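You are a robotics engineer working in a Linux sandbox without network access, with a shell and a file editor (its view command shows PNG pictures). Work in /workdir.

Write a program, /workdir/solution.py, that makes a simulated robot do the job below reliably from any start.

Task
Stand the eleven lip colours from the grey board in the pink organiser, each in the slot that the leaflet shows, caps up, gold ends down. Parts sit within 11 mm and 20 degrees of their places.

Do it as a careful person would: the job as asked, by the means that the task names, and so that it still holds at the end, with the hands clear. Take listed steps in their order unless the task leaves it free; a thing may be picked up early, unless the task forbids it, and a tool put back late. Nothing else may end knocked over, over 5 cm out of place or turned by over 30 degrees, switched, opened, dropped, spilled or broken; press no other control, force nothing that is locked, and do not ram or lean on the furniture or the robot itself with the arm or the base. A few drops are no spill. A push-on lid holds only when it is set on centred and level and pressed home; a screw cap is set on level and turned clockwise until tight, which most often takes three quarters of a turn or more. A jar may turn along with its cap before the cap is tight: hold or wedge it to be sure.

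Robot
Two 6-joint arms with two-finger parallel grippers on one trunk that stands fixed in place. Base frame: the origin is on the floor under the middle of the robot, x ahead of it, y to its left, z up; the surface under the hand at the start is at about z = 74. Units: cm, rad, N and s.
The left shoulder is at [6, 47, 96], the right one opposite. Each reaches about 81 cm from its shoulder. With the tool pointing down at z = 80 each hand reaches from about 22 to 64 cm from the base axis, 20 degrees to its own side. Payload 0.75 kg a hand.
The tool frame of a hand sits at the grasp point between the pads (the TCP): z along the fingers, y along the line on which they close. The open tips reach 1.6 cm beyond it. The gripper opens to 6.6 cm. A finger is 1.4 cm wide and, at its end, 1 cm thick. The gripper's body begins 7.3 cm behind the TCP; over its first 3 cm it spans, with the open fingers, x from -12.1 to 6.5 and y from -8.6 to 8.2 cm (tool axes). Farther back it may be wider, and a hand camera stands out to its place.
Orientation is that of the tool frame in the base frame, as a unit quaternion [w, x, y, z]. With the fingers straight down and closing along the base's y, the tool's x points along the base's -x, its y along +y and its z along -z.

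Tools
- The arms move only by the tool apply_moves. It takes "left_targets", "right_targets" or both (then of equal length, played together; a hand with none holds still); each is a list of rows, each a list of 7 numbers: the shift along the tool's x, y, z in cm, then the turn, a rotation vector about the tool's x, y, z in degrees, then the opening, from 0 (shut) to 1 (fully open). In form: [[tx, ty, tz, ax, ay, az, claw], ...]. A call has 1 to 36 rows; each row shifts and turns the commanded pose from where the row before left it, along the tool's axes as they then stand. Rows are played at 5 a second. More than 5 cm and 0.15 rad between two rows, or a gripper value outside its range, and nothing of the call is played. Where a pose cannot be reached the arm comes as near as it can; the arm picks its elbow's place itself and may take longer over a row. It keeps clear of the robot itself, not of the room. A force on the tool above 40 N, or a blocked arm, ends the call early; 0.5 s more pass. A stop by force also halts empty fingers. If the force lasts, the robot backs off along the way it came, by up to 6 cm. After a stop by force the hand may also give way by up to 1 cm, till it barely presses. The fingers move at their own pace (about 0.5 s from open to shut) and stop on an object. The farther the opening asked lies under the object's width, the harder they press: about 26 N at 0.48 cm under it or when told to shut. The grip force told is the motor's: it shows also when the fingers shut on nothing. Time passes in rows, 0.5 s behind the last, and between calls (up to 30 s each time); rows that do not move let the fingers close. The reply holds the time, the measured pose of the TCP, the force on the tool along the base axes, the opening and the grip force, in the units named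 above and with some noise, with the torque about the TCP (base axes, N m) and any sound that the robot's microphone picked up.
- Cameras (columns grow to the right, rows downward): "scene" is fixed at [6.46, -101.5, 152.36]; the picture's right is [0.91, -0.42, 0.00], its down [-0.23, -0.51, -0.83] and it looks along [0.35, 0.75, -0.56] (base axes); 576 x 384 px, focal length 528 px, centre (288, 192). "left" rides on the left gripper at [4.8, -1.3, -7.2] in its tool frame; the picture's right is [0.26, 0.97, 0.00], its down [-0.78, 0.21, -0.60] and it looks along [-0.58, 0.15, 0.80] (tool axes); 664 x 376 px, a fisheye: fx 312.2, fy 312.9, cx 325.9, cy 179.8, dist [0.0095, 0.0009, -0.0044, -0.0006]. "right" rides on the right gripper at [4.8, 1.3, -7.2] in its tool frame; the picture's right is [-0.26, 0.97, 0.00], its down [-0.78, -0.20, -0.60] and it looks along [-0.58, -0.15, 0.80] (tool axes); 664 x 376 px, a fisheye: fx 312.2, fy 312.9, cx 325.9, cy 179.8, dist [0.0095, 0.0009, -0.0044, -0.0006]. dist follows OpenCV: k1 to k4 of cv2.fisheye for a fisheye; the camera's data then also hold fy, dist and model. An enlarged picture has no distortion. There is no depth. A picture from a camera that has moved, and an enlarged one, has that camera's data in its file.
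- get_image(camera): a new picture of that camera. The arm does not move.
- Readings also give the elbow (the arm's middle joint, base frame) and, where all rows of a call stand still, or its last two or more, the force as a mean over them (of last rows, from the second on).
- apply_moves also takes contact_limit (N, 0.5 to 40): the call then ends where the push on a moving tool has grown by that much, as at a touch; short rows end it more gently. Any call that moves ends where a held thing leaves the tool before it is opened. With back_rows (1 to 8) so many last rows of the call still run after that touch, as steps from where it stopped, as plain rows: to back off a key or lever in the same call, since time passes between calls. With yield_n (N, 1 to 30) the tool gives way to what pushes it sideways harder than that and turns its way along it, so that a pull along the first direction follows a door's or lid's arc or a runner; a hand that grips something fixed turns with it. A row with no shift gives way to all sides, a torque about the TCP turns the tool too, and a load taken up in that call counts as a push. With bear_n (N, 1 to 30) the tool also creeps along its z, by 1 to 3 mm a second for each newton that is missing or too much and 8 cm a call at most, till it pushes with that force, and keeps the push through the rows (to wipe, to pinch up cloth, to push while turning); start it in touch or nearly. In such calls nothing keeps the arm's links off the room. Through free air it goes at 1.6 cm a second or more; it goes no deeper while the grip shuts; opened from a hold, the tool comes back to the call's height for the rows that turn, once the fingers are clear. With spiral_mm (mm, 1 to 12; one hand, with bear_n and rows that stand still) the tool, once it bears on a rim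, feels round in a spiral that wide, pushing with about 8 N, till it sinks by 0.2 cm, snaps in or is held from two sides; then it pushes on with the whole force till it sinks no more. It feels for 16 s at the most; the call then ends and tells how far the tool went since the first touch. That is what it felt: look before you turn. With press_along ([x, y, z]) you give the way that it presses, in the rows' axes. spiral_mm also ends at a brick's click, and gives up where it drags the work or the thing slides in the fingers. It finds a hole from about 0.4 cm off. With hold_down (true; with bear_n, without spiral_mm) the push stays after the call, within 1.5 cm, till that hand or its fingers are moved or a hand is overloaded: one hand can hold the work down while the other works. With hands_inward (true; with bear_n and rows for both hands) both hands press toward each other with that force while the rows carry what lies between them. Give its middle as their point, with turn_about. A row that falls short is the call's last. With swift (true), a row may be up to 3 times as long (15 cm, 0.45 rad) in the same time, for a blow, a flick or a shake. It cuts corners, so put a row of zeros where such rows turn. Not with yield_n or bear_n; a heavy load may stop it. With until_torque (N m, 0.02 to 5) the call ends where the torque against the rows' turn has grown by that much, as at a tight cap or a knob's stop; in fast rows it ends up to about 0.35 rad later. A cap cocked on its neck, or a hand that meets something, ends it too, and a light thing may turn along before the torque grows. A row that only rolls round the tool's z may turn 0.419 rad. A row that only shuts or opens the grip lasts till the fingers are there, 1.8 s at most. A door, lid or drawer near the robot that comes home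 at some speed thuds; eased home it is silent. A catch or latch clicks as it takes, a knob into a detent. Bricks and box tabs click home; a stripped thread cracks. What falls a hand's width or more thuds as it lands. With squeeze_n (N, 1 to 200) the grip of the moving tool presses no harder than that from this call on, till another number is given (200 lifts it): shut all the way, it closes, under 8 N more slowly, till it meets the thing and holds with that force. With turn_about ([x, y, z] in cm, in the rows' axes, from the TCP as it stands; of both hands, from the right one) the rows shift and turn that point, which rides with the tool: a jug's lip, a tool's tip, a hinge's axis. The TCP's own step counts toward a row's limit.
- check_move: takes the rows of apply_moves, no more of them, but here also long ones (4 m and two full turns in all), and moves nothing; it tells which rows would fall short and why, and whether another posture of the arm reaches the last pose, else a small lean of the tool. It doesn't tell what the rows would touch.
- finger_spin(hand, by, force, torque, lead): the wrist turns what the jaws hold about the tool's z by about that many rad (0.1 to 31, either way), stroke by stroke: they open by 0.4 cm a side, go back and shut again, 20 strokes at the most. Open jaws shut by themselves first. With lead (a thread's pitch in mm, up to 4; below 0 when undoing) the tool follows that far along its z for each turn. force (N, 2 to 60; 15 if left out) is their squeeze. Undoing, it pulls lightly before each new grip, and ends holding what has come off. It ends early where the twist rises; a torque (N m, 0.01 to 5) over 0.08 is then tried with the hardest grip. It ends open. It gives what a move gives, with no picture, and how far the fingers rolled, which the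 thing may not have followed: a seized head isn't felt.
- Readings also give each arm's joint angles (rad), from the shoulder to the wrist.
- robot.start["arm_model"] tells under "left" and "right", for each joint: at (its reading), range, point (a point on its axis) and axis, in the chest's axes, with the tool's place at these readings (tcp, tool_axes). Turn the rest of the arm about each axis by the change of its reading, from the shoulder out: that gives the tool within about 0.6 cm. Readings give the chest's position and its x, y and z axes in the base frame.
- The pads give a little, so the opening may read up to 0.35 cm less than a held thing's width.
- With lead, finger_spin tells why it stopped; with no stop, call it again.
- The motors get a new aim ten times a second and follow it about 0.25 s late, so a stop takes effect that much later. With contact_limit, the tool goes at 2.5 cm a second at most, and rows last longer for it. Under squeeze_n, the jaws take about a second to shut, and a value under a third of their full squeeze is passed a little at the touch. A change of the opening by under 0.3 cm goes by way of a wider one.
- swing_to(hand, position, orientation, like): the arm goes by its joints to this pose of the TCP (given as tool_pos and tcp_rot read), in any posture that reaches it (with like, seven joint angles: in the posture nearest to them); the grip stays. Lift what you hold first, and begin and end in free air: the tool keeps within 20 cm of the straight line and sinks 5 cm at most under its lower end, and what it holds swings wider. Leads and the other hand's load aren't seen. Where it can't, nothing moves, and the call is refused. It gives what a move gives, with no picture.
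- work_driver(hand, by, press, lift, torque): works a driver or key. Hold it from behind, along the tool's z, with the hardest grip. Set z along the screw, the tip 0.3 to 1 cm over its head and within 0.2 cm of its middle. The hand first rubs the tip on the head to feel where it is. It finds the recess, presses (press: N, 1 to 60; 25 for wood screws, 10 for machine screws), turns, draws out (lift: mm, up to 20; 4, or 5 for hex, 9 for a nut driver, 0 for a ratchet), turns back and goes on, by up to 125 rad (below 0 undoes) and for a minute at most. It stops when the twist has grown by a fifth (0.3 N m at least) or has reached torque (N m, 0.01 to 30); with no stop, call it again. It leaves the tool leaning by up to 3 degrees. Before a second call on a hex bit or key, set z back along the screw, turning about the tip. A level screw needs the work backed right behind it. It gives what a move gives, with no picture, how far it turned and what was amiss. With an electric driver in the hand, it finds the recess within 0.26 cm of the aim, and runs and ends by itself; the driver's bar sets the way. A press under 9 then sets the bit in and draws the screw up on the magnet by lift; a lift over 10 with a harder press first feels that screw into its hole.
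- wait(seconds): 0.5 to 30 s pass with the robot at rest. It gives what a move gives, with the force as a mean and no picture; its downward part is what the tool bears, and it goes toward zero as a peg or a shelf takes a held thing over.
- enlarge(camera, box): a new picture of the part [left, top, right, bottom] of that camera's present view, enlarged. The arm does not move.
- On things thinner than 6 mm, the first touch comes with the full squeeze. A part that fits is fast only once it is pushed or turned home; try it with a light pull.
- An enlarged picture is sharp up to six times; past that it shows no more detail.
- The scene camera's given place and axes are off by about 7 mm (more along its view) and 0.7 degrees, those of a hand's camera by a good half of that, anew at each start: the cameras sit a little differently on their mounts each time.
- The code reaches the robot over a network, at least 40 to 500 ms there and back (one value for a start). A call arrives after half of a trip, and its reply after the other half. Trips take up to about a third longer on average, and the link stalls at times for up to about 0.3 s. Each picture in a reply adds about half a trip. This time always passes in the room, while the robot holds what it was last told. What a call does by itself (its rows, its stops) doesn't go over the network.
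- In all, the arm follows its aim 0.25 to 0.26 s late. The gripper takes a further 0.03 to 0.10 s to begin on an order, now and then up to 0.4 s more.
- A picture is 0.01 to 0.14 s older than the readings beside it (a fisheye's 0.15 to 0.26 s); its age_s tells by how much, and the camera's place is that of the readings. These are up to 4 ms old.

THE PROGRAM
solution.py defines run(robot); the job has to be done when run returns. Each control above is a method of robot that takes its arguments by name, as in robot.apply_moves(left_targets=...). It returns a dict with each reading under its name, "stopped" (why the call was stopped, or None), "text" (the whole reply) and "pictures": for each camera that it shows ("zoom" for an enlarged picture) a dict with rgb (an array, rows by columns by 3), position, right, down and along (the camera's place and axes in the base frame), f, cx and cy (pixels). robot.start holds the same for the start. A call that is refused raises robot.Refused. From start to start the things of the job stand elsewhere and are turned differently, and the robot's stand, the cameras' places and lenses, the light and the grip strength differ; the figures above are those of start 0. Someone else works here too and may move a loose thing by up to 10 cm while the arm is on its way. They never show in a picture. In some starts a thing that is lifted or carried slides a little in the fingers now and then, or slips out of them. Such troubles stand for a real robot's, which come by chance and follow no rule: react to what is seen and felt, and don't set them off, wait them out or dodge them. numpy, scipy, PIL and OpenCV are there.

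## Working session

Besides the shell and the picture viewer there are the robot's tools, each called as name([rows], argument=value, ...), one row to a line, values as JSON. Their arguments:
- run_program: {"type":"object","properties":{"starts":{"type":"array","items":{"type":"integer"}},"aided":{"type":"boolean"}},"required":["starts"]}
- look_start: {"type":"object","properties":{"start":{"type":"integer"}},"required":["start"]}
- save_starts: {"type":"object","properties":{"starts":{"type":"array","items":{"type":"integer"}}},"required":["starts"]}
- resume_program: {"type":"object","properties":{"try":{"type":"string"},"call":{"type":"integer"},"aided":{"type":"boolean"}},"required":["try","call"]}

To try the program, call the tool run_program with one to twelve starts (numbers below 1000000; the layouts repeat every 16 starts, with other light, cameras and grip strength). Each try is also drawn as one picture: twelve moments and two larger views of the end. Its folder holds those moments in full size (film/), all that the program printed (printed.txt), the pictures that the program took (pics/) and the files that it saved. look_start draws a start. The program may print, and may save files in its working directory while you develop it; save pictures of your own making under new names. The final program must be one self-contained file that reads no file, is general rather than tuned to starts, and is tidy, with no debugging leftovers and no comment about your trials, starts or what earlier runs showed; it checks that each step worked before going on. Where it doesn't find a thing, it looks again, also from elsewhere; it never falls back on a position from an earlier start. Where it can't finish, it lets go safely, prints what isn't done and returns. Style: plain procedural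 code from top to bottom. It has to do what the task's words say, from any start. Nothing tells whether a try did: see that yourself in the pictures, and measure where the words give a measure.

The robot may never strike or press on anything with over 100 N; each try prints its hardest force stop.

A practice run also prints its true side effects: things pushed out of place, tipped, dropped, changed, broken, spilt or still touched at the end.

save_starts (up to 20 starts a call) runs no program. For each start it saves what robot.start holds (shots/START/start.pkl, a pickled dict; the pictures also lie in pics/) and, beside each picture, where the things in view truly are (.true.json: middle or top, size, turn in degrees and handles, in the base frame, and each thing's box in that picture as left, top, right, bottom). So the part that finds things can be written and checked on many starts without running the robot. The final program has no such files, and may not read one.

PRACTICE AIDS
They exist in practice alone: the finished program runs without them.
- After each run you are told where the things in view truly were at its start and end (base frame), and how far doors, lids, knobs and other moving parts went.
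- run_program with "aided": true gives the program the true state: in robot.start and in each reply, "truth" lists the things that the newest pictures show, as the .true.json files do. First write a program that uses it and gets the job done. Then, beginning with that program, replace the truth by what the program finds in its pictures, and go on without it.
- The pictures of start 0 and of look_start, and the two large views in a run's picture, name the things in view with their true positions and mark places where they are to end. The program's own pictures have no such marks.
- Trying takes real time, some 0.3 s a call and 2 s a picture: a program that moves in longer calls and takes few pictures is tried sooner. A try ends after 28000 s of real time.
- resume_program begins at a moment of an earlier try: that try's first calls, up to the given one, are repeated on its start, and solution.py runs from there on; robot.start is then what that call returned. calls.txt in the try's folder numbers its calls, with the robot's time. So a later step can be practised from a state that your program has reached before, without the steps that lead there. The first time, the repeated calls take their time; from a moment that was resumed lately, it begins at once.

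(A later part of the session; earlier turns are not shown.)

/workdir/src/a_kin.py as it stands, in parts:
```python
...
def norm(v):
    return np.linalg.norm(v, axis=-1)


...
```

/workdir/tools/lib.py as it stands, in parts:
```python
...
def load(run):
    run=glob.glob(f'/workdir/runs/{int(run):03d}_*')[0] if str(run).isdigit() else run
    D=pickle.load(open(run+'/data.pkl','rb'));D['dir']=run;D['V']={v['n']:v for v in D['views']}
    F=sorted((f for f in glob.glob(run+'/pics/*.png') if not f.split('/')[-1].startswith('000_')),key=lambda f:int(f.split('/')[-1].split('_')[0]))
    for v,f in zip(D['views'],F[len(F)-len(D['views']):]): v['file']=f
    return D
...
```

run_program(starts=[200,201,202,203,204,205,206,207,208,209,210,211], aided=false)

```text
start 200: the program ran to its end; ended at 1045 s after 479 calls; force stops 0; side effects: none; picture: runs/029_start200/film.png
truly, at the start (base frame, cm): pink stepped organiser middle [55.3, -12.6, 77.7], turned -4.0 degrees; red lip gloss middle [36.7, -30.2, 75.7], turned -99.0 degrees; yellow lip gloss middle [51.6, 11.0, 75.7], turned -86.0 degrees; purple lip gloss middle [37.5, 0.0, 75.7], turned 79.0 degrees; green lip gloss middle [50.2, -25.0, 75.7], turned 92.0 degrees; blue lip tint middle [49.1, -36.5, 75.7], turned -103.0 degrees; orange lip tint middle [37.6, 11.8, 75.7], turned -103.0 degrees; pink lip tint middle [51.5, -0.8, 75.7], turned -95.0 degrees; teal lip tint middle [35.8, -24.1, 75.7], turned -82.0 degrees; black lipstick middle [37.9, 5.8, 75.8], turned -88.0 degrees; white lipstick middle [34.9, -36.4, 75.8], turned 75.0 degrees; brown lipstick middle [51.1, 5.0, 75.8], turned 98.0 degrees; grey felt board middle [43.5, -12.4, 74.4], turned -93.0 degrees
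truly, at the end (base frame, cm): pink stepped organiser middle [55.3, -12.6, 77.7], turned -4.0 degrees; red lip gloss middle [51.5, -9.8, 82.9], turned -85.0 degrees; yellow lip gloss middle [54.2, -9.8, 82.9], turned -75.0 degrees; purple lip gloss middle [56.7, -10.1, 82.9], turned -84.0 degrees; green lip gloss middle [59.5, -10.1, 82.9], turned -3.0 degrees; blue lip tint middle [51.2, -12.2, 80.8], turned -95.0 degrees; orange lip tint middle [53.9, -12.5, 80.8], turned -97.0 degrees; pink lip tint middle [56.6, -12.4, 80.8], turned -13.0 degrees; teal lip tint middle [59.1, -13.0, 80.8], turned -5.0 degrees; black lipstick middle [51.1, -15.0, 78.9], turned -33.0 degrees; white lipstick middle [53.7, -15.1, 78.9], turned -8.0 degrees; brown lipstick middle [59.0, -15.6, 78.9], turned -16.0 degrees; lilac t-shirt middle [54.7, 34.8, 78.8]; white washing basket middle [52.5, 34.0, 78.5], turned -180.0 degrees
All eleven lip colours stand in their slots.

start 201: the program ran to its end; ended at 1006 s after 465 calls; force stops 0; side effects: none; picture: runs/029_start201/film.png
truly, at the start (base frame, cm): pink stepped organiser middle [39.6, -12.3, 77.7], turned -24.0 degrees; red lip gloss middle [36.6, -32.3, 75.7], turned -99.0 degrees; yellow lip gloss middle [51.7, 8.8, 75.7], turned -86.0 degrees; purple lip gloss middle [37.5, -2.2, 75.7], turned 79.0 degrees; green lip gloss middle [50.1, -27.2, 75.7], turned 92.0 degrees; blue lip tint middle [48.9, -38.8, 75.7], turned -103.0 degrees; orange lip tint middle [37.7, 9.7, 75.7], turned -103.0 degrees; pink lip tint middle [51.5, -3.0, 75.7], turned -95.0 degrees; teal lip tint middle [35.7, -26.3, 75.7], turned -82.0 degrees; black lipstick middle [38.0, 3.6, 75.8], turned -88.0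 degrees; white lipstick middle [34.7, -38.6, 75.8], turned 75.0 degrees; brown lipstick middle [51.2, 2.8, 75.8], turned 98.0 degrees; grey felt board middle [43.5, -14.7, 74.4], turned -93.0 degrees; organiser leaflet middle [77.4, -21.0, 87.3], turned -97.0 degrees
truly, at the end (base frame, cm): pink stepped organiser middle [39.6, -12.3, 77.7], turned -24.0 degrees; red lip gloss middle [37.0, -8.1, 82.9], turned -14.0 degrees; yellow lip gloss middle [39.6, -9.2, 82.9], turned 16.0 degrees; purple lip gloss middle [42.0, -10.5, 82.9], turned 4.0 degrees; green lip gloss middle [44.4, -11.6, 82.9], turned 22.0 degrees; blue lip tint middle [35.9, -10.7, 80.8], turned -26.0 degrees; orange lip tint middle [38.5, -11.6, 80.8], turned -15.0 degrees; pink lip tint middle [41.0, -12.9, 80.8], turned -22.0 degrees; teal lip tint middle [43.4, -13.8, 80.8], turned 66.0 degrees; black lipstick middle [34.7, -13.1, 78.9], turned -13.0 degrees; white lipstick middle [37.2, -14.2, 78.9], turned 16.0 degrees; brown lipstick middle [42.2, -16.3, 78.9], turned -24.0 degrees; white washing basket middle [52.5, 34.0, 78.5], turned 180.0 degrees; lilac t-shirt middle [54.8, 34.8, 78.8]; grey felt board middle [43.5, -14.7, 74.4], turned -93.0 degrees
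All eleven lip colours stand in their slots.

start 202: the program ran to its end; ended at 914 s after 449 calls; force stops 0; side effects: none; picture: runs/029_start202/film.png
truly, at the start (base frame, cm): pink stepped organiser middle [46.8, -9.8, 77.7], turned 87.0 degrees; red lip gloss middle [40.1, -26.9, 75.7], turned -95.0 degrees; yellow lip gloss middle [52.7, 15.0, 75.7], turned -82.0 degrees; purple lip gloss middle [39.2, 3.3, 75.7], turned 83.0 degrees; green lip gloss middle [53.2, -21.0, 75.7], turned 96.0 degrees; blue lip tint middle [52.7, -32.6, 75.7], turned -99.0 degrees; orange lip tint middle [38.7, 15.1, 75.7], turned -99.0 degrees; pink lip tint middle [53.2, 3.2, 75.7], turned -91.0 degrees; teal lip tint middle [38.8, -20.9, 75.7], turned -78.0 degrees; black lipstick middle [39.3, 9.1, 75.8], turned -84.0 degrees; white lipstick middle [38.5, -33.2, 75.8], turned 79.0 degrees; brown lipstick middle [52.5, 9.0, 75.8], turned 102.0 degrees; grey felt board middle [45.9, -8.9, 74.4], turned -89.0 degrees; white washing basket middle [57.5, 39.0, 78.5], turned 180.0 degrees; lilac t-shirt middle [59.8, 39.8, 78.8]; organiser leaflet middle [77.1, -3.5, 87.3], turned -89.0 degrees
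truly, at the end (base frame, cm): pink stepped organiser middle [46.8, -9.9, 77.7], turned 87.0 degrees; red lip gloss middle [43.9, -14.0, 82.9], turned 39.0 degrees; yellow lip gloss middle [44.0, -11.0, 82.9], turned 29.0 degrees; purple lip gloss middle [44.2, -8.4, 82.9], turned 24.0 degrees; green lip gloss middle [44.2, -5.7, 82.9], turned 26.0 degrees; blue lip tint middle [46.4, -13.9, 80.8], turned -3.0 degrees; orange lip tint middle [46.5, -11.0, 80.8], turned -3.0 degrees; pink lip tint middle [46.6, -8.5, 80.8], turned -1.0 degrees; teal lip tint middle [46.8, -6.0, 80.8], turned 177.0 degrees; black lipstick middle [49.2, -14.1, 78.9], turned 26.0 degrees; white lipstick middle [49.3, -11.3, 78.9], turned 20.0 degrees; brown lipstick middle [49.6, -6.1, 78.9], turned -161.0 degrees
All eleven lip colours stand in their slots.

start 203: the program ran to its end; ended at 924 s after 446 calls; force stops 0; side effects: none; picture: runs/029_start203/film.png
truly, at the start (base frame, cm): pink stepped organiser middle [40.7, 2.3, 77.7], turned -175.0 degrees; red lip gloss middle [46.4, -16.1, 75.7], turned -98.0 degrees; yellow lip gloss middle [61.0, 25.1, 75.7], turned -85.0 degrees; purple lip gloss middle [47.0, 14.1, 75.7], turned 80.0 degrees; green lip gloss middle [59.8, -10.9, 75.7], turned 93.0 degrees; blue lip tint middle [58.8, -22.4, 75.7], turned -102.0 degrees; orange lip tint middle [47.0, 25.9, 75.7], turned -102.0 degrees; pink lip tint middle [61.0, 13.3, 75.7], turned -94.0 degrees; teal lip tint middle [45.5, -10.1, 75.7], turned -81.0 degrees; black lipstick middle [47.4, 19.8, 75.8], turned -87.0 degrees; white lipstick middle [44.6, -22.4, 75.8], turned 76.0 degrees; brown lipstick middle [60.6, 19.1, 75.8], turned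 99.0 degrees; grey felt board middle [53.1, 1.6, 74.4], turned -92.0 degrees; white washing basket middle [62.5, 49.0, 78.5], turned 180.0 degrees; lilac t-shirt middle [64.8, 49.8, 78.8]
truly, at the end (base frame, cm): pink stepped organiser middle [40.7, 2.2, 77.7], turned -175.0 degrees; red lip gloss middle [45.0, -0.4, 82.9], turned -95.0 degrees; yellow lip gloss middle [42.1, -0.2, 82.9], turned -95.0 degrees; purple lip gloss middle [39.5, -0.7, 82.9], turned -113.0 degrees; green lip gloss middle [37.0, -0.7, 82.9], turned -106.0 degrees; blue lip tint middle [44.7, 2.4, 80.8], turned -173.0 degrees; orange lip tint middle [42.1, 2.2, 80.8], turned -174.0 degrees; pink lip tint middle [39.6, 2.0, 80.8], turned -163.0 degrees; teal lip tint middle [36.7, 1.7, 80.8], turned -179.0 degrees; black lipstick middle [44.5, 5.2, 78.9], turned 145.0 degrees; white lipstick middle [41.9, 5.0, 78.9], turned -174.0 degrees; brown lipstick middle [36.5, 4.6, 78.9], turned -174.0 degrees
All eleven lip colours stand in their slots.

start 204: the program ran to its end; ended at 925 s after 411 calls; force stops 0; side effects: none; picture: runs/029_start204/film.png
truly, at the start (base frame, cm): pink stepped organiser middle [51.2, -6.9, 77.7], turned 172.0 degrees; red lip gloss middle [38.0, -25.7, 75.7], turned -93.0 degrees; yellow lip gloss middle [49.1, 16.6, 75.7], turned -80.0 degrees; purple lip gloss middle [36.0, 4.4, 75.7], turned 85.0 degrees; green lip gloss middle [50.9, -19.4, 75.7], turned 98.0 degrees; blue lip tint middle [50.8, -31.0, 75.7], turned -97.0 degrees; orange lip tint middle [35.1, 16.2, 75.7], turned -97.0 degrees; pink lip tint middle [50.0, 4.8, 75.7], turned -89.0 degrees; teal lip tint middle [36.5, -19.8, 75.7], turned -76.0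 degrees; black lipstick middle [36.0, 10.2, 75.8], turned -82.0 degrees; white lipstick middle [36.7, -32.1, 75.8], turned 81.0 degrees; brown lipstick middle [49.2, 10.6, 75.8], turned 104.0 degrees; grey felt board middle [43.2, -7.5, 74.4], turned -87.0 degrees; lilac t-shirt middle [54.8, 39.8, 78.8]; white washing basket middle [52.5, 39.0, 78.5], turned 180.0 degrees
truly, at the end (base frame, cm): pink stepped organiser middle [51.1, -6.9, 77.7], turned 172.0 degrees; red lip gloss middle [55.0, -10.0, 82.9], turned -108.0 degrees; yellow lip gloss middle [52.3, -9.7, 82.9], turned -107.0 degrees; purple lip gloss middle [49.5, -9.6, 82.9], turned -118.0 degrees; green lip gloss middle [46.9, -9.1, 82.9], turned -120.0 degrees; blue lip tint middle [55.2, -7.6, 80.8], turned -105.0 degrees; orange lip tint middle [52.3, -7.3, 80.8], turned 178.0 degrees; pink lip tint middle [49.8, -6.7, 80.8], turned 174.0 degrees; teal lip tint middle [47.1, -6.5, 80.8], turned -90.0 degrees; black lipstick middle [55.6, -4.8, 78.9], turned -157.0 degrees; white lipstick middle [52.9, -4.4, 78.9], turned -155.0 degrees; brown lipstick middle [47.4, -3.8, 78.9], turned 174.0 degrees; white washing basket middle [52.5, 39.0, 78.5], turned 180.0 degrees; lilac t-shirt middle [54.8, 39.8, 78.8]; folded lilac t-shirt middle [46.9, -58.4, 76.9], turned -89.0 degrees
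All eleven lip colours stand in their slots.

start 205: the program ran to its end; ended at 1065 s after 492 calls; force stops 0; side effects: none; picture: runs/029_start205/film.png
truly, at the start (base frame, cm): pink stepped organiser middle [43.0, -7.9, 77.7], turned -21.0 degrees; red lip gloss middle [46.6, -27.3, 75.7], turned -97.0 degrees; yellow lip gloss middle [60.7, 14.1, 75.7], turned -84.0 degrees; purple lip gloss middle [46.8, 2.9, 75.7], turned 81.0 degrees; green lip gloss middle [60.0, -21.9, 75.7], turned 94.0 degrees; blue lip tint middle [59.1, -33.4, 75.7], turned -101.0 degrees; orange lip tint middle [46.7, 14.7, 75.7], turned -101.0 degrees; pink lip tint middle [60.8, 2.3, 75.7], turned -93.0 degrees; teal lip tint middle [45.6, -21.3, 75.7], turned -80.0 degrees; black lipstick middle [47.2, 8.7, 75.8], turned -86.0 degrees; white lipstick middle [44.9, -33.6, 75.8], turned 77.0 degrees; brown lipstick middle [60.4, 8.1, 75.8], turned 100.0 degrees; grey felt board middle [53.1, -9.5, 74.4], turned -91.0 degrees
truly, at the end (base frame, cm): pink stepped organiser middle [43.1, -7.9, 77.7], turned -20.0 degrees; red lip gloss middle [40.2, -3.9, 82.9], turned -11.0 degrees; yellow lip gloss middle [42.7, -4.9, 82.9], turned 21.0 degrees; purple lip gloss middle [45.4, -5.7, 82.9], turned -110.0 degrees; green lip gloss middle [48.0, -6.7, 82.9], turned 19.0 degrees; blue lip tint middle [39.3, -6.4, 80.8], turned -24.0 degrees; orange lip tint middle [41.8, -7.2, 80.8], turned -109.0 degrees; pink lip tint middle [44.4, -8.3, 80.8], turned -21.0 degrees; teal lip tint middle [46.9, -9.2, 80.8], turned -21.0 degrees; black lipstick middle [38.3, -9.0, 78.9], turned -11.0 degrees; white lipstick middle [40.8, -9.9, 78.9], turned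 17.0 degrees; brown lipstick middle [45.9, -11.8, 78.9], turned 135.0 degrees
All eleven lip colours stand in their slots.

start 206: the program ran to its end; ended at 856 s after 394 calls; force stops 0; side effects: none; picture: runs/029_start206/film.png
truly, at the start (base frame, cm): pink stepped organiser middle [39.0, -6.7, 77.7], turned -112.0 degrees; red lip gloss middle [40.7, -27.2, 75.7], turned -99.0 degrees; yellow lip gloss middle [55.9, 13.8, 75.7], turned -86.0 degrees; purple lip gloss middle [41.7, 3.0, 75.7], turned 79.0 degrees; green lip gloss middle [54.1, -22.1, 75.7], turned 92.0 degrees; blue lip tint middle [52.9, -33.7, 75.7], turned -103.0 degrees; orange lip tint middle [41.9, 14.8, 75.7], turned -103.0 degrees; pink lip tint middle [55.6, 2.0, 75.7], turned -95.0 degrees; teal lip tint middle [39.8, -21.2, 75.7], turned -82.0 degrees; black lipstick middle [42.2, 8.8, 75.8], turned -88.0 degrees; white lipstick middle [38.7, -33.4, 75.8], turned 75.0 degrees; brown lipstick middle [55.4, 7.9, 75.8], turned 98.0 degrees; grey felt board middle [47.6, -9.6, 74.4], turned -93.0 degrees; white washing basket middle [57.5, 39.0, 78.5], turned -180.0 degrees; lilac t-shirt middle [59.7, 39.8, 78.8]
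truly, at the end (base frame, cm): pink stepped organiser middle [39.2, -6.8, 77.7], turned -112.0 degrees; red lip gloss middle [43.2, -4.1, 82.9], turned -111.0 degrees; yellow lip gloss middle [42.4, -6.5, 82.9], turned -67.0 degrees; purple lip gloss middle [41.3, -9.0, 82.9], turned -94.0 degrees; green lip gloss middle [40.3, -11.4, 82.9], turned -73.0 degrees; blue lip tint middle [40.8, -2.8, 80.8], turned -112.0 degrees; orange lip tint middle [39.8, -5.7, 80.8], turned -119.0 degrees; pink lip tint middle [38.8, -7.9, 80.8], turned -110.0 degrees; teal lip tint middle [37.7, -10.6, 80.8], turned -113.0 degrees; black lipstick middle [38.2, -2.0, 78.9], turned -114.0 degrees; white lipstick middle [37.2, -4.6, 78.9], turned -74.0 degrees; brown lipstick middle [35.2, -9.5, 78.9], turned -130.0 degrees
All eleven lip colours stand in their slots.

start 207: the program ran to its end; ended at 1095 s after 457 calls; force stops 0; side effects: none; picture: runs/029_start207/film.png
truly, at the start (base frame, cm): pink stepped organiser middle [39.6, 1.0, 77.7], turned -5.0 degrees; red lip gloss middle [41.2, -14.2, 75.7], turned -96.0 degrees; yellow lip gloss middle [54.0, 27.6, 75.7], turned -83.0 degrees; purple lip gloss middle [40.5, 16.0, 75.7], turned 82.0 degrees; green lip gloss middle [54.4, -8.3, 75.7], turned 95.0 degrees; blue lip tint middle [53.8, -20.0, 75.7], turned -100.0 degrees; orange lip tint middle [40.0, 27.8, 75.7], turned -100.0 degrees; pink lip tint middle [54.5, 15.9, 75.7], turned -92.0 degrees; teal lip tint middle [40.0, -8.2, 75.7], turned -79.0 degrees; black lipstick middle [40.7, 21.8, 75.8], turned -85.0 degrees; white lipstick middle [39.6, -20.5, 75.8], turned 78.0 degrees; brown lipstick middle [53.9, 21.6, 75.8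], turned 101.0 degrees; grey felt board middle [47.1, 3.8, 74.4], turned -90.0 degrees; white washing basket middle [57.5, 49.0, 78.5], turned -180.0 degrees; lilac t-shirt middle [59.7, 49.8, 78.8]
truly, at the end (base frame, cm): pink stepped organiser middle [39.6, 1.3, 77.7], turned -6.0 degrees; yellow lip gloss middle [38.4, 4.3, 82.9], turned -65.0 degrees; purple lip gloss middle [41.2, 3.9, 82.9], turned -77.0 degrees; green lip gloss middle [43.6, 3.8, 82.9], turned 85.0 degrees; blue lip tint middle [35.6, 1.9, 80.8], turned -3.0 degrees; orange lip tint middle [38.2, 1.6, 80.8], turned -91.0 degrees; pink lip tint middle [40.8, 1.4, 80.8], turned -7.0 degrees; teal lip tint middle [43.5, 1.0, 80.8], turned -9.0 degrees; black lipstick middle [35.2, -1.0, 78.9], turned 11.0 degrees; white lipstick middle [38.1, -1.2, 78.9], turned 35.0 degrees; brown lipstick middle [43.2, -1.8, 78.9], turned -7.0 degrees; folded lilac t-shirt middle [51.9, -48.4, 76.9], turned -89.0 degrees
All eleven lip colours stand in their slots.

start 208: the program ran to its end; ended at 830 s after 409 calls; force stops 0; side effects: none; picture: runs/029_start208/film.png
truly, at the start (base frame, cm): pink stepped organiser middle [53.5, -7.4, 77.7], turned -164.0 degrees; red lip gloss middle [36.8, -26.1, 75.7], turned -98.0 degrees; yellow lip gloss middle [51.0, 15.3, 75.7], turned -85.0 degrees; purple lip gloss middle [37.1, 4.1, 75.7], turned 80.0 degrees; green lip gloss middle [50.2, -20.7, 75.7], turned 93.0 degrees; blue lip tint middle [49.3, -32.2, 75.7], turned -102.0 degrees; orange lip tint middle [37.0, 15.9, 75.7], turned -102.0 degrees; pink lip tint middle [51.1, 3.5, 75.7], turned -94.0 degrees; teal lip tint middle [35.8, -20.1, 75.7], turned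 -81.0 degrees; black lipstick middle [37.4, 9.9, 75.8], turned -87.0 degrees; white lipstick middle [35.1, -32.3, 75.8], turned 76.0 degrees; brown lipstick middle [50.6, 9.3, 75.8], turned 99.0 degrees; grey felt board middle [43.3, -8.3, 74.4], turned -92.0 degrees; white washing basket middle [52.5, 39.0, 78.5], turned -180.0 degrees; lilac t-shirt middle [54.7, 39.8, 78.8]
truly, at the end (base frame, cm): pink stepped organiser middle [53.4, -7.4, 77.7], turned -163.0 degrees; red lip gloss middle [57.9, -8.6, 82.9], turned -95.0 degrees; yellow lip gloss middle [55.5, -9.7, 82.9], turned -102.0 degrees; purple lip gloss middle [53.0, -10.3, 82.9], turned -115.0 degrees; green lip gloss middle [50.5, -11.2, 82.9], turned -120.0 degrees; blue lip tint middle [57.5, -6.4, 80.8], turned -165.0 degrees; orange lip tint middle [54.7, -7.1, 80.8], turned -165.0 degrees; pink lip tint middle [52.4, -7.9, 80.8], turned -163.0 degrees; teal lip tint middle [49.7, -8.7, 80.8], turned -72.0 degrees; black lipstick middle [56.6, -3.7, 78.9], turned -104.0 degrees; white lipstick middle [54.0, -4.6, 78.9], turned -97.0 degrees; brown lipstick middle [48.8, -6.0, 78.9], turned -172.0 degrees; white washing basket middle [52.5, 39.0, 78.5], turned -180.0 degrees; lilac t-shirt middle [54.7, 39.8, 78.8]; folded lilac t-shirt middle [46.9, -58.4, 76.9], turned -89.0 degrees
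All eleven lip colours stand in their slots.

start 209: the program ran to its end; ended at 944 s after 422 calls; force stops 0; side effects: none; picture: runs/029_start209/film.png
truly, at the start (base frame, cm): pink stepped organiser middle [32.2, -8.4, 77.7], turned 2.0 degrees; red lip gloss middle [36.8, -30.3, 75.7], turned -100.0 degrees; yellow lip gloss middle [53.0, 10.4, 75.7], turned -87.0 degrees; purple lip gloss middle [38.5, -0.2, 75.7], turned 78.0 degrees; green lip gloss middle [50.4, -25.5, 75.7], turned 91.0 degrees; blue lip tint middle [48.9, -37.1, 75.7], turned -104.0 degrees; orange lip tint middle [39.0, 11.6, 75.7], turned -104.0 degrees; pink lip tint middle [52.5, -1.4, 75.7], turned -96.0 degrees; teal lip tint middle [36.1, -24.2, 75.7], turned -83.0 degrees; black lipstick middle [39.2, 5.6, 75.8], turned -89.0 degrees; white lipstick middle [34.7, -36.5, 75.8], turned 74.0 degrees; brown lipstick middle [52.3, 4.4, 75.8], turned 97.0 degrees; lilac t-shirt middle [54.8, 34.8, 78.8]; white washing basket middle [52.5, 34.0, 78.5], turned 180.0 degrees; grey felt board middle [44.2, -12.8, 74.4], turned -94.0 degrees
truly, at the end (base frame, cm): pink stepped organiser middle [32.2, -8.3, 77.7], turned 1.0 degrees; red lip gloss middle [28.2, -5.5, 82.9], turned -2.0 degrees; yellow lip gloss middle [30.7, -5.7, 82.9], turned 32.0 degrees; purple lip gloss middle [33.4, -5.6, 82.9], turned 42.0 degrees; green lip gloss middle [35.9, -5.4, 82.9], turned 40.0 degrees; blue lip tint middle [28.2, -8.2, 80.8], turned -8.0 degrees; orange lip tint middle [30.6, -8.2, 80.8], turned -2.0 degrees; pink lip tint middle [33.5, -8.2, 80.8], turned 2.0 degrees; teal lip tint middle [36.2, -8.2, 80.8], turned 2.0 degrees; black lipstick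 middle [28.1, -11.1, 78.9], turned 1.0 degrees; white lipstick middle [30.8, -11.0, 78.9], turned 37.0 degrees; brown lipstick middle [36.1, -10.9, 78.9], turned 0.0 degrees; lilac t-shirt middle [54.8, 34.8, 78.8]; white washing basket middle [52.5, 34.0, 78.5], turned 180.0 degrees
All eleven lip colours stand in their slots.

start 210: the program ran to its end; ended at 1027 s after 493 calls; force stops 0; side effects: none; picture: runs/029_start210/film.png
truly, at the start (base frame, cm): pink stepped organiser middle [44.4, -7.2, 77.7], turned -42.0 degrees; red lip gloss middle [43.0, -27.2, 75.7], turned -97.0 degrees; yellow lip gloss middle [56.7, 14.4, 75.7], turned -84.0 degrees; purple lip gloss middle [42.9, 3.0, 75.7], turned 81.0 degrees; green lip gloss middle [56.3, -21.6, 75.7], turned 94.0 degrees; blue lip tint middle [55.5, -33.2, 75.7], turned -101.0 degrees; orange lip tint middle [42.7, 14.8, 75.7], turned -101.0 degrees; pink lip tint middle [56.9, 2.6, 75.7], turned -93.0 degrees; teal lip tint middle [41.9, -21.2, 75.7], turned -80.0 degrees; black lipstick middle [43.2, 8.8, 75.8], turned -86.0 degrees; white lipstick middle [41.3, -33.5, 75.8], turned 77.0 degrees; brown lipstick middle [56.4, 8.4, 75.8], turned 100.0 degrees; grey felt board middle [49.3, -9.3, 74.4], turned -91.0 degrees; lilac t-shirt middle [59.8, 39.8, 78.8]; white washing basket middle [57.5, 39.0, 78.5], turned 180.0 degrees
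truly, at the end (base frame, cm): pink stepped organiser middle [44.4, -7.2, 77.7], turned -42.0 degrees; red lip gloss middle [43.1, -2.6, 82.9], turned -70.0 degrees; yellow lip gloss middle [45.2, -4.5, 82.9], turned -82.0 degrees; purple lip gloss middle [47.2, -6.1, 82.9], turned -81.0 degrees; green lip gloss middle [48.9, -8.1, 82.9], turned -23.0 degrees; blue lip tint middle [41.5, -4.3, 80.8], turned -133.0 degrees; orange lip tint middle [43.6, -6.1, 80.8], turned -132.0 degrees; pink lip tint middle [45.5, -7.8, 80.8], turned 48.0 degrees; teal lip tint middle [47.2, -9.8, 80.8], turned -31.0 degrees; black lipstick middle [39.6, -6.5, 78.9], turned -70.0 degrees; white lipstick middle [41.6, -8.3, 78.9], turned -3.0 degrees; brown lipstick middle [45.5, -12.0, 78.9], turned -23.0 degrees
All eleven lip colours stand in their slots.

start 211: the program ran to its end; ended at 875 s after 434 calls; force stops 0; side effects: none; picture: runs/029_start211/film.png
truly, at the start (base frame, cm): pink stepped organiser middle [53.2, -1.9, 77.7], turned 1.0 degrees; red lip gloss middle [38.0, -17.5, 75.7], turned -96.0 degrees; yellow lip gloss middle [50.8, 24.4, 75.7], turned -83.0 degrees; purple lip gloss middle [37.3, 12.7, 75.7], turned 82.0 degrees; green lip gloss middle [51.2, -11.6, 75.7], turned 95.0 degrees; blue lip tint middle [50.7, -23.2, 75.7], turned -100.0 degrees; orange lip tint middle [36.8, 24.5, 75.7], turned -100.0 degrees; pink lip tint middle [51.3, 12.6, 75.7], turned -92.0 degrees; teal lip tint middle [36.8, -11.5, 75.7], turned -79.0 degrees; black lipstick middle [37.4, 18.5, 75.8], turned -85.0 degrees; white lipstick middle [36.5, -23.8, 75.8], turned 78.0 degrees; brown lipstick middle [50.6, 18.4, 75.8], turned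 101.0 degrees; grey felt board middle [43.9, 0.5, 74.4], turned -90.0 degrees
truly, at the end (base frame, cm): pink stepped organiser middle [53.4, -1.8, 77.7], turned 1.0 degrees; red lip gloss middle [49.2, 0.7, 82.9], turned -67.0 degrees; yellow lip gloss middle [52.1, 0.8, 82.9], turned -75.0 degrees; purple lip gloss middle [54.8, 1.0, 82.9], turned -98.0 degrees; green lip gloss middle [57.6, 1.0, 82.9], turned -19.0 degrees; blue lip tint middle [49.5, -2.1, 80.8], turned -89.0 degrees; orange lip tint middle [52.0, -1.8, 80.8], turned 3.0 degrees; pink lip tint middle [54.6, -1.9, 80.8], turned -7.0 degrees; teal lip tint middle [57.4, -1.8, 80.8], turned -9.0 degrees; black lipstick middle [49.4, -4.5, 78.9], turned -145.0 degrees; white lipstick middle [52.1, -4.7, 78.9], turned 2.0 degrees; brown lipstick middle [57.4, -4.5, 78.9], turned -9.0 degrees; folded lilac t-shirt middle [46.9, -48.4, 76.9], turned -89.0 degrees; folded lilac t-shirt middle [48.6, -47.9, 74.9], turned -91.0 degrees; white washing basket middle [52.5, 49.0, 78.5], turned 180.0 degrees; lilac t-shirt middle [54.8, 49.8, 78.8]
All eleven lip colours stand in their slots.
```

View /workdir/runs/029_start207/film.png

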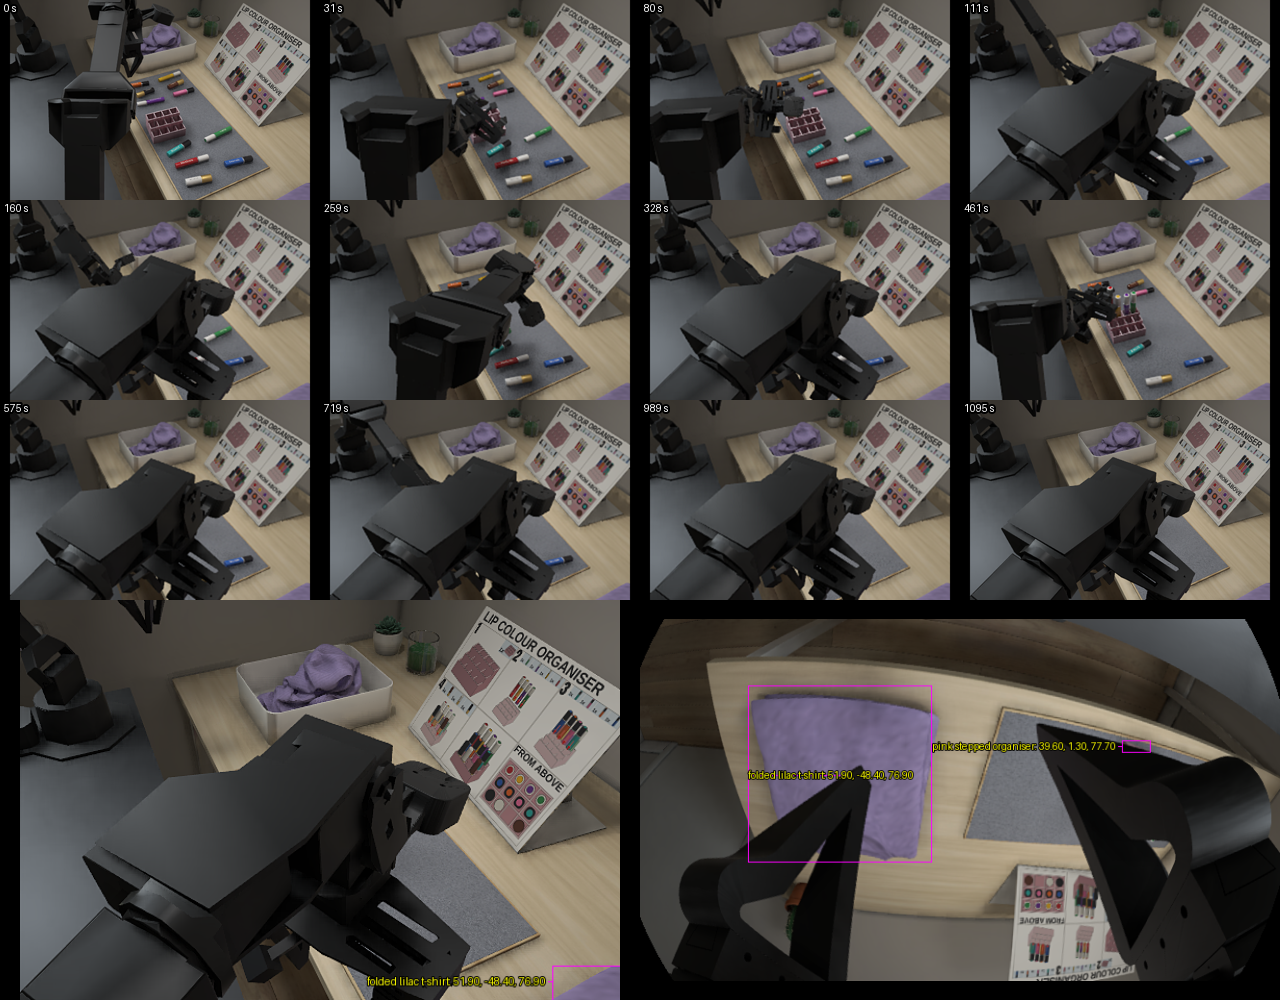

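```bash
cd /workdir; ls runs/029_start207 runs/029_start207/film; ls runs/029_start207/pics | tail -8; cat runs/029_start207/printed.txt; head -5 runs/029_start207/calls.txt; grep -c . runs/029_start207/calls.txt; grep -il "left the tool" runs/029_*/calls.txt; cut -c1-200 runs/029_start207/calls.txt | tail -5
```

```text
runs/029_start207:
calls.txt
film
film.png
pics
printed.txt
solution.py

runs/029_start207/film:
00_0s.png
01_31s.png
02_80s.png
03_111s.png
04_160s.png
05_259s.png
06_328s.png
07_461s.png
08_575s.png
09_719s.png
10_989s.png
11_1095s.png
502_zoom.json
502_zoom.png
503_zoom.json
503_zoom.png
504_zoom.json
504_zoom.png
505_zoom.json
505_zoom.png
All eleven lip colours stand in their slots.
1 1.0 s swing_to
2 2.1 s swing_to
3 4.6 s apply_moves
4 8.3 s apply_moves
5 9.0 s get_image
457
453 1086.1 s enlarge
454 1087.5 s enlarge
455 1088.7 s enlarge
456 1089.9 s enlarge
457 1094.7 s apply_moves
```

```bash
cd /workdir && ls runs/029_start207/pics | grep -v json | tail -18; cat runs/029_start207/calls.txt | tail -18
```

```text
478_right.png
479_zoom.png
482_right.png
483_zoom.png
488_zoom.png
491_zoom.png
494_right.png
495_zoom.png
496_zoom.png
497_zoom.png
498_zoom.png
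499_zoom.png
500_zoom.png
501_zoom.png
502_zoom.png
503_zoom.png
504_zoom.png
505_zoom.png
440 1066.7 s apply_moves
441 1068.9 s apply_moves
442 1069.6 s enlarge
443 1073.0 s apply_moves
444 1074.3 s apply_moves
445 1075.0 s get_image
446 1076.0 s enlarge
447 1077.5 s enlarge
448 1078.9 s enlarge
449 1080.3 s enlarge
450 1081.8 s enlarge
451 1083.1 s enlarge
452 1084.5 s enlarge
453 1086.1 s enlarge
454 1087.5 s enlarge
455 1088.7 s enlarge
456 1089.9 s enlarge
457 1094.7 s apply_moves
```

```bash
cd /workdir && cat > tools/ends.py <<'EOF'
"""ends.py NNN: a sheet of each run's last wide hand picture, cropped round the organiser's colours"""
import sys, glob, os, cv2, numpy as np
tiles=[]
for d in sorted(glob.glob(f'runs/{sys.argv[1]}_start*')):
    wide=sorted(f for f in glob.glob(d+'/pics/*.png') if 'zoom' not in f and 'scene' not in f)
    im=cv2.imread(wide[-1])
    h,w=im.shape[:2]
    c=im[0:270, w//2-140:w//2+140]
    c=cv2.resize(c,None,fx=1.3,fy=1.3,interpolation=cv2.INTER_CUBIC)
    cv2.putText(c,d.split('start')[1],(5,20),0,0.7,(0,255,255),2)
    tiles.append(c)
while len(tiles)%4: tiles.append(np.zeros_like(tiles[0]))
cv2.imwrite(f'/tmp/ends_{sys.argv[1]}.png',np.vstack([np.hstack(tiles[i:i+4]) for i in range(0,len(tiles),4)]))
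EOF
python tools/ends.py 029
```

```text
(no output)
```

View /tmp/ends_029.png

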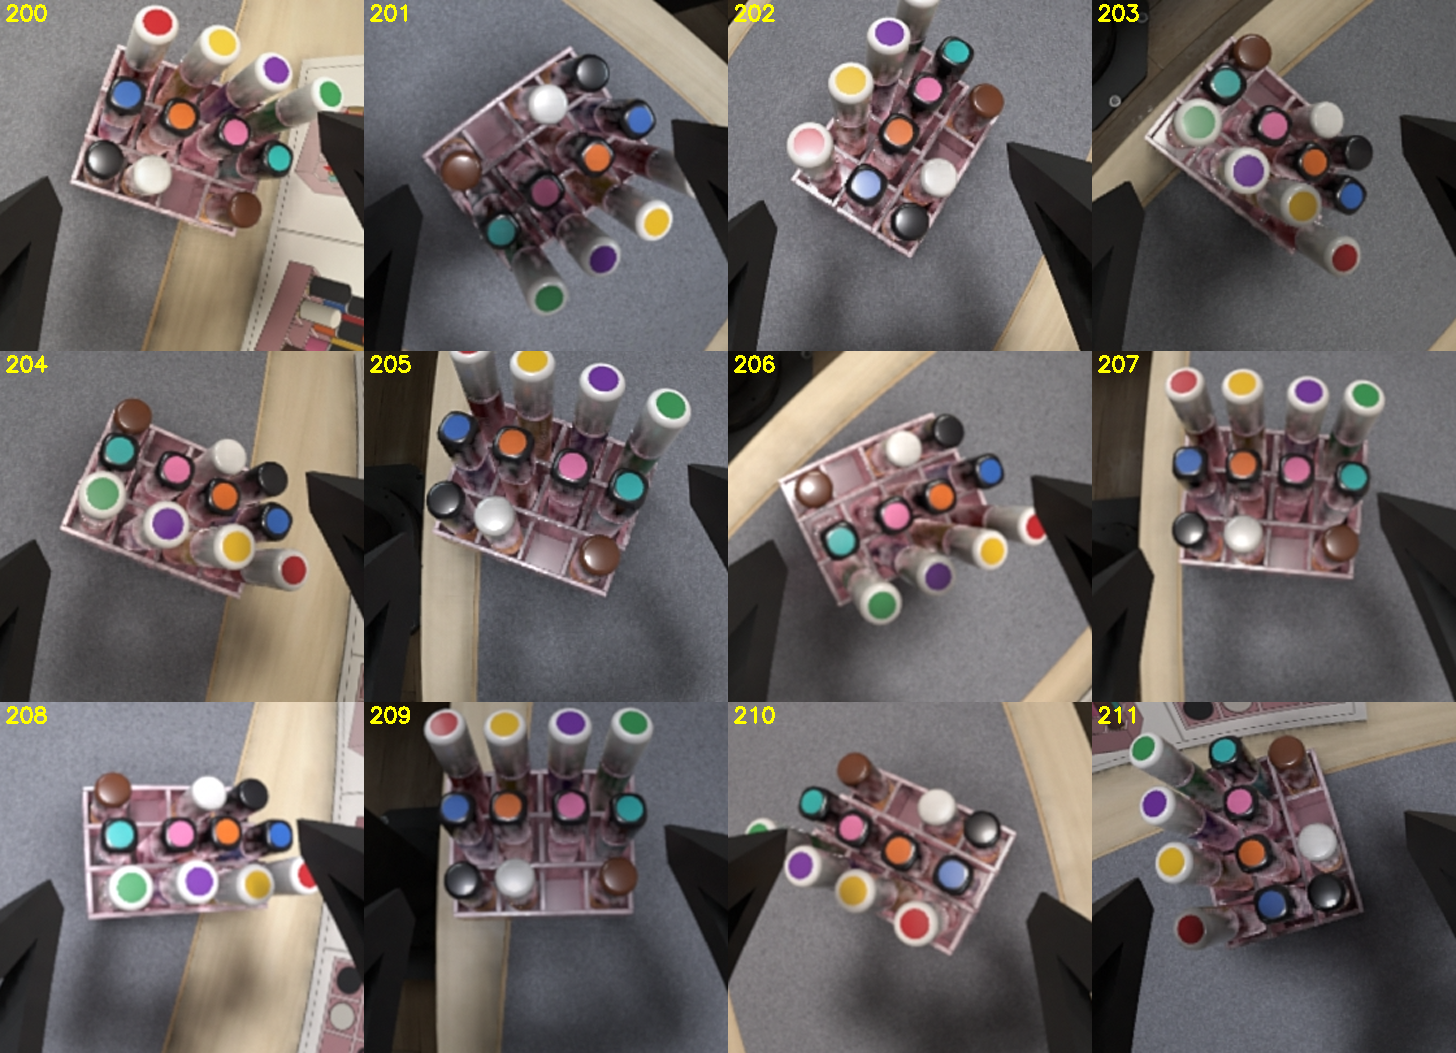

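```bash
cd /workdir && cat > tools/measure.py <<'EOF'
"""measure.py FILE: lines 'start ox oy turn  x y ...' (11 parts in leaflet order, nan if not listed)"""
import sys, numpy as np
cells=[(c,2) for c in range(4)]+[(c,1) for c in range(4)]+[(0,0),(1,0),(3,0)]
for line in open(sys.argv[1]):
    v=np.array(line.split(),float); s,ox,oy,t=v[:4]; t=np.radians(t); P=v[4:].reshape(-1,2)
    R=np.array([[np.cos(t),-np.sin(t)],[np.sin(t),np.cos(t)]])
    goal=np.array([[ox,oy]])+np.array([[(c-1.5)*2.7,(r-1)*2.7] for c,r in cells])@R.T
    print(int(s),'max off %.2f cm'%np.nanmax(np.linalg.norm(P-goal,axis=1)))
EOF
cat > /tmp/e029.txt <<'EOF'
200 55.3 -12.6 -4 51.5 -9.8 54.2 -9.8 56.7 -10.1 59.5 -10.1 51.2 -12.2 53.9 -12.5 56.6 -12.4 59.1 -13.0 51.1 -15.0 53.7 -15.1 59.0 -15.6
201 39.6 -12.3 -24 37.0 -8.1 39.6 -9.2 42.0 -10.5 44.4 -11.6 35.9 -10.7 38.5 -11.6 41.0 -12.9 43.4 -13.8 34.7 -13.1 37.2 -14.2 42.2 -16.3
202 46.8 -9.9 87 43.9 -14.0 44.0 -11.0 44.2 -8.4 44.2 -5.7 46.4 -13.9 46.5 -11.0 46.6 -8.5 46.8 -6.0 49.2 -14.1 49.3 -11.3 49.6 -6.1
203 40.7 2.2 -175 45.0 -0.4 42.1 -0.2 39.5 -0.7 37.0 -0.7 44.7 2.4 42.1 2.2 39.6 2.0 36.7 1.7 44.5 5.2 41.9 5.0 36.5 4.6
204 51.1 -6.9 172 55.0 -10.0 52.3 -9.7 49.5 -9.6 46.9 -9.1 55.2 -7.6 52.3 -7.3 49.8 -6.7 47.1 -6.5 55.6 -4.8 52.9 -4.4 47.4 -3.8
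205 43.1 -7.9 -20 40.2 -3.9 42.7 -4.9 45.4 -5.7 48.0 -6.7 39.3 -6.4 41.8 -7.2 44.4 -8.3 46.9 -9.2 38.3 -9.0 40.8 -9.9 45.9 -11.8
206 39.2 -6.8 -112 43.2 -4.1 42.4 -6.5 41.3 -9.0 40.3 -11.4 40.8 -2.8 39.8 -5.7 38.8 -7.9 37.7 -10.6 38.2 -2.0 37.2 -4.6 35.2 -9.5
207 39.6 1.3 -6 nan nan 38.4 4.3 41.2 3.9 43.6 3.8 35.6 1.9 38.2 1.6 40.8 1.4 43.5 1.0 35.2 -1.0 38.1 -1.2 43.2 -1.8
208 53.4 -7.4 -163 57.9 -8.6 55.5 -9.7 53.0 -10.3 50.5 -11.2 57.5 -6.4 54.7 -7.1 52.4 -7.9 49.7 -8.7 56.6 -3.7 54.0 -4.6 48.8 -6.0
209 32.2 -8.3 1 28.2 -5.5 30.7 -5.7 33.4 -5.6 35.9 -5.4 28.2 -8.2 30.6 -8.2 33.5 -8.2 36.2 -8.2 28.1 -11.1 30.8 -11.0 36.1 -10.9
210 44.4 -7.2 -42 43.1 -2.6 45.2 -4.5 47.2 -6.1 48.9 -8.1 41.5 -4.3 43.6 -6.1 45.5 -7.8 47.2 -9.8 39.6 -6.5 41.6 -8.3 45.5 -12.0
211 53.4 -1.8 1 49.2 0.7 52.1 0.8 54.8 1.0 57.6 1.0 49.5 -2.1 52.0 -1.8 54.6 -1.9 57.4 -1.8 49.4 -4.5 52.1 -4.7 57.4 -4.5
EOF
python tools/measure.py /tmp/e029.txt
python - <<'EOF'
import glob,cv2,numpy as np
t=[]
for d in sorted(glob.glob('/workdir/runs/029_start*')):
    im=cv2.imread(sorted(glob.glob(d+'/film/00_*.png'))[0]); h,w=im.shape[:2]
    c=im[0:int(h*0.85), int(w*0.55):]
    c=cv2.resize(c,(320,400),interpolation=cv2.INTER_CUBIC); cv2.putText(c,d[-3:],(5,20),0,0.7,(0,255,255),2); t.append(c)
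print(im.shape)
cv2.imwrite('/tmp/leaf.png',np.vstack([np.hstack(t[i:i+4]) for i in range(0,12,4)]))
EOF
ls shots | head -30; python - <<'EOF'
import json,glob
f=sorted(glob.glob('/workdir/shots/*/*/*.true.json')+glob.glob('/workdir/shots/*/*.true.json'))
print(len(f)); 
if f: print(json.dumps(json.load(open(f[0])))[:900])
EOF
```

```text
200 max off 0.30 cm
201 max off 0.20 cm
202 max off 0.34 cm
203 max off 0.26 cm
204 max off 0.30 cm
205 max off 0.24 cm
206 max off 0.26 cm
207 max off 0.39 cm
208 max off 0.31 cm
209 max off 0.33 cm
210 max off 0.37 cm
211 max off 0.27 cm
(400, 640, 3)
0
1
10
11
12
13
14
15
2
3
4
5
6
7
8
9
48
{"time_s": 0.0, "things": [{"name": "pink stepped organiser", "centre": [53.5, -7.5, 77.7], "size": [11.1, 8.4, 5.8], "yaw": -164.0, "tilt": 0, "foot_top_z": [74.8, 80.6]}, {"name": "red lip gloss", "centre": [36.8, -26.1, 75.7], "size": [1.8, 1.8, 10.6], "yaw": -98.0, "tilt": 90, "foot_top_z": [74.8, 76.6], "box": [10, -25, 65, 73]}, {"name": "yellow lip gloss", "centre": [51.0, 15.3, 75.7], "size": [1.8, 1.8, 10.6], "yaw": -85.0, "tilt": 90, "foot_top_z": [74.8, 76.6], "box": [291, 135, 316, 208]}, {"name": "purple lip gloss", "centre": [37.1, 4.1, 75.7], "size": [1.8, 1.8, 10.6], "yaw": 80.0, "tilt": 90, "foot_top_z": [74.8, 76.6], "box": [210, 0, 255, 95]}, {"name": "green lip gloss", "centre": [50.2, -20.7, 75.7], "size": [1.8, 1.8, 10.6], "yaw": 93.0, "tilt": 90, "foot_top_z": [74.8, 76.6], "box": [52, 77, 82, 132]}, {"name": "blue lip tint", "centre": [49.3, -32.3, 75.7], "size": 
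```

View /tmp/leaf.png

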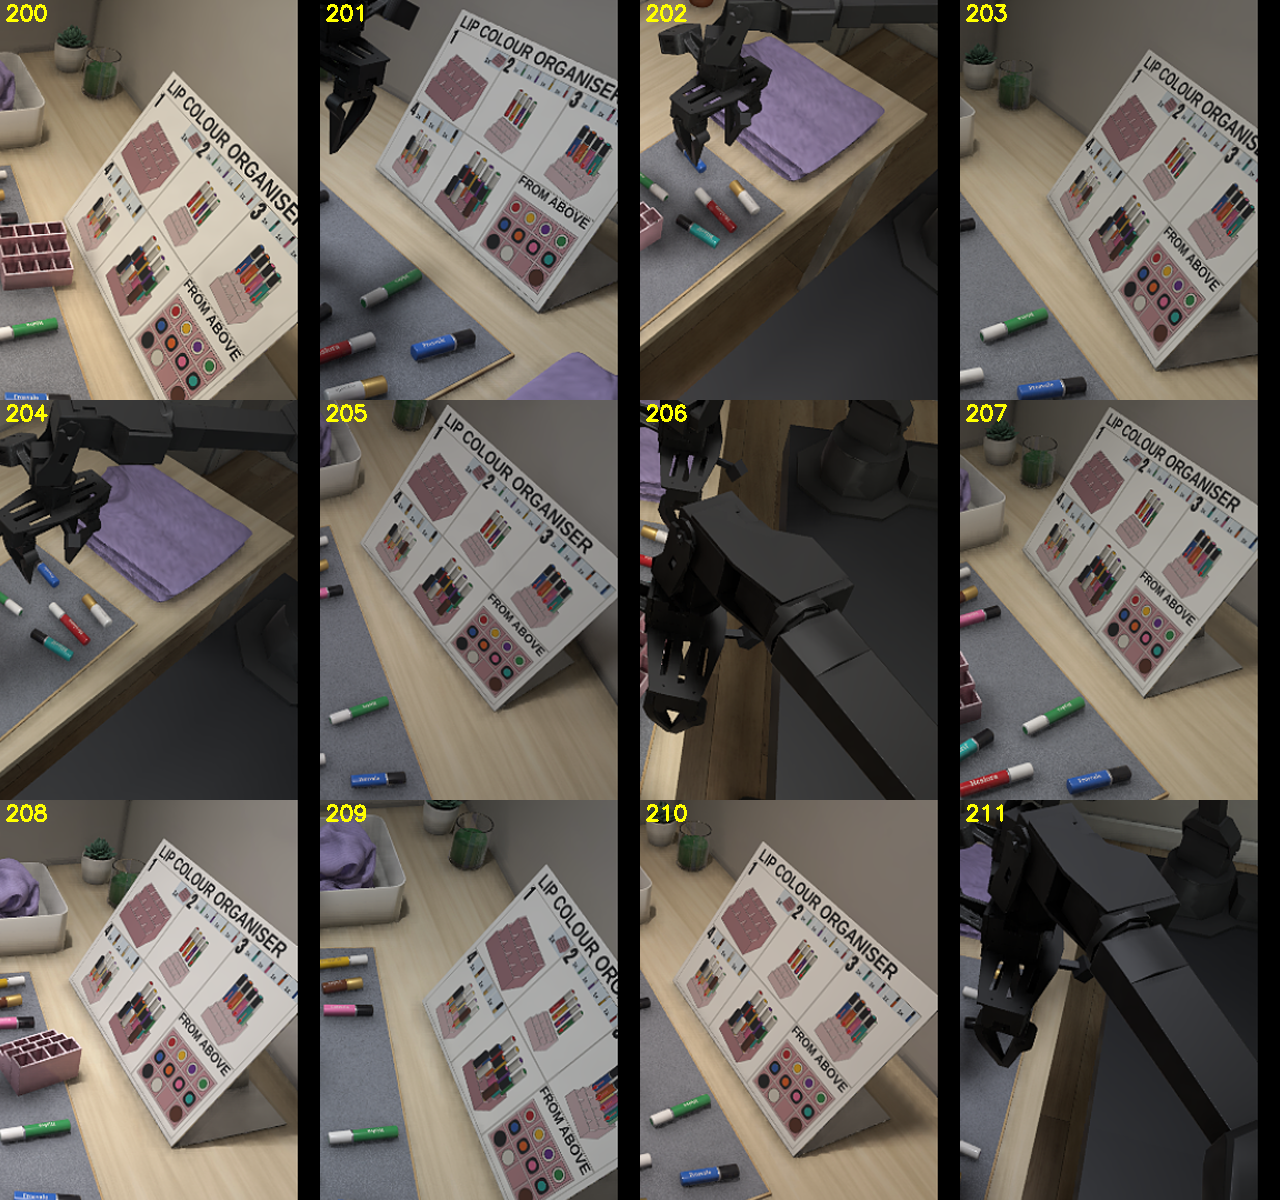

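```bash
cd /workdir; for d in runs/029_start*; do echo $d $(grep swing_to $d/calls.txt | tail -n +3 | awk '{print $1"@"$2}'); done; cmp solution.py runs/029_start200/solution.py && echo same; for d in runs/028_start*; do echo $d $(grep swing_to $d/calls.txt | tail -n +3 | awk '{print $1"@"$2}'); done
```

```text
runs/029_start200 262@585.0 279@625.2 320@717.5
runs/029_start201
runs/029_start202
runs/029_start203 403@839.8
runs/029_start204
runs/029_start205 421@914.9
runs/029_start206
runs/029_start207
runs/029_start208 152@334.1
runs/029_start209
runs/029_start210
runs/029_start211
same
runs/028_start162 63@150.8 141@299.1
runs/028_start172
runs/028_start173
runs/028_start174
runs/028_start175
runs/028_start176
runs/028_start177
runs/028_start178
runs/028_start179
runs/028_start180
runs/028_start181 266@552.2
runs/028_start182
```

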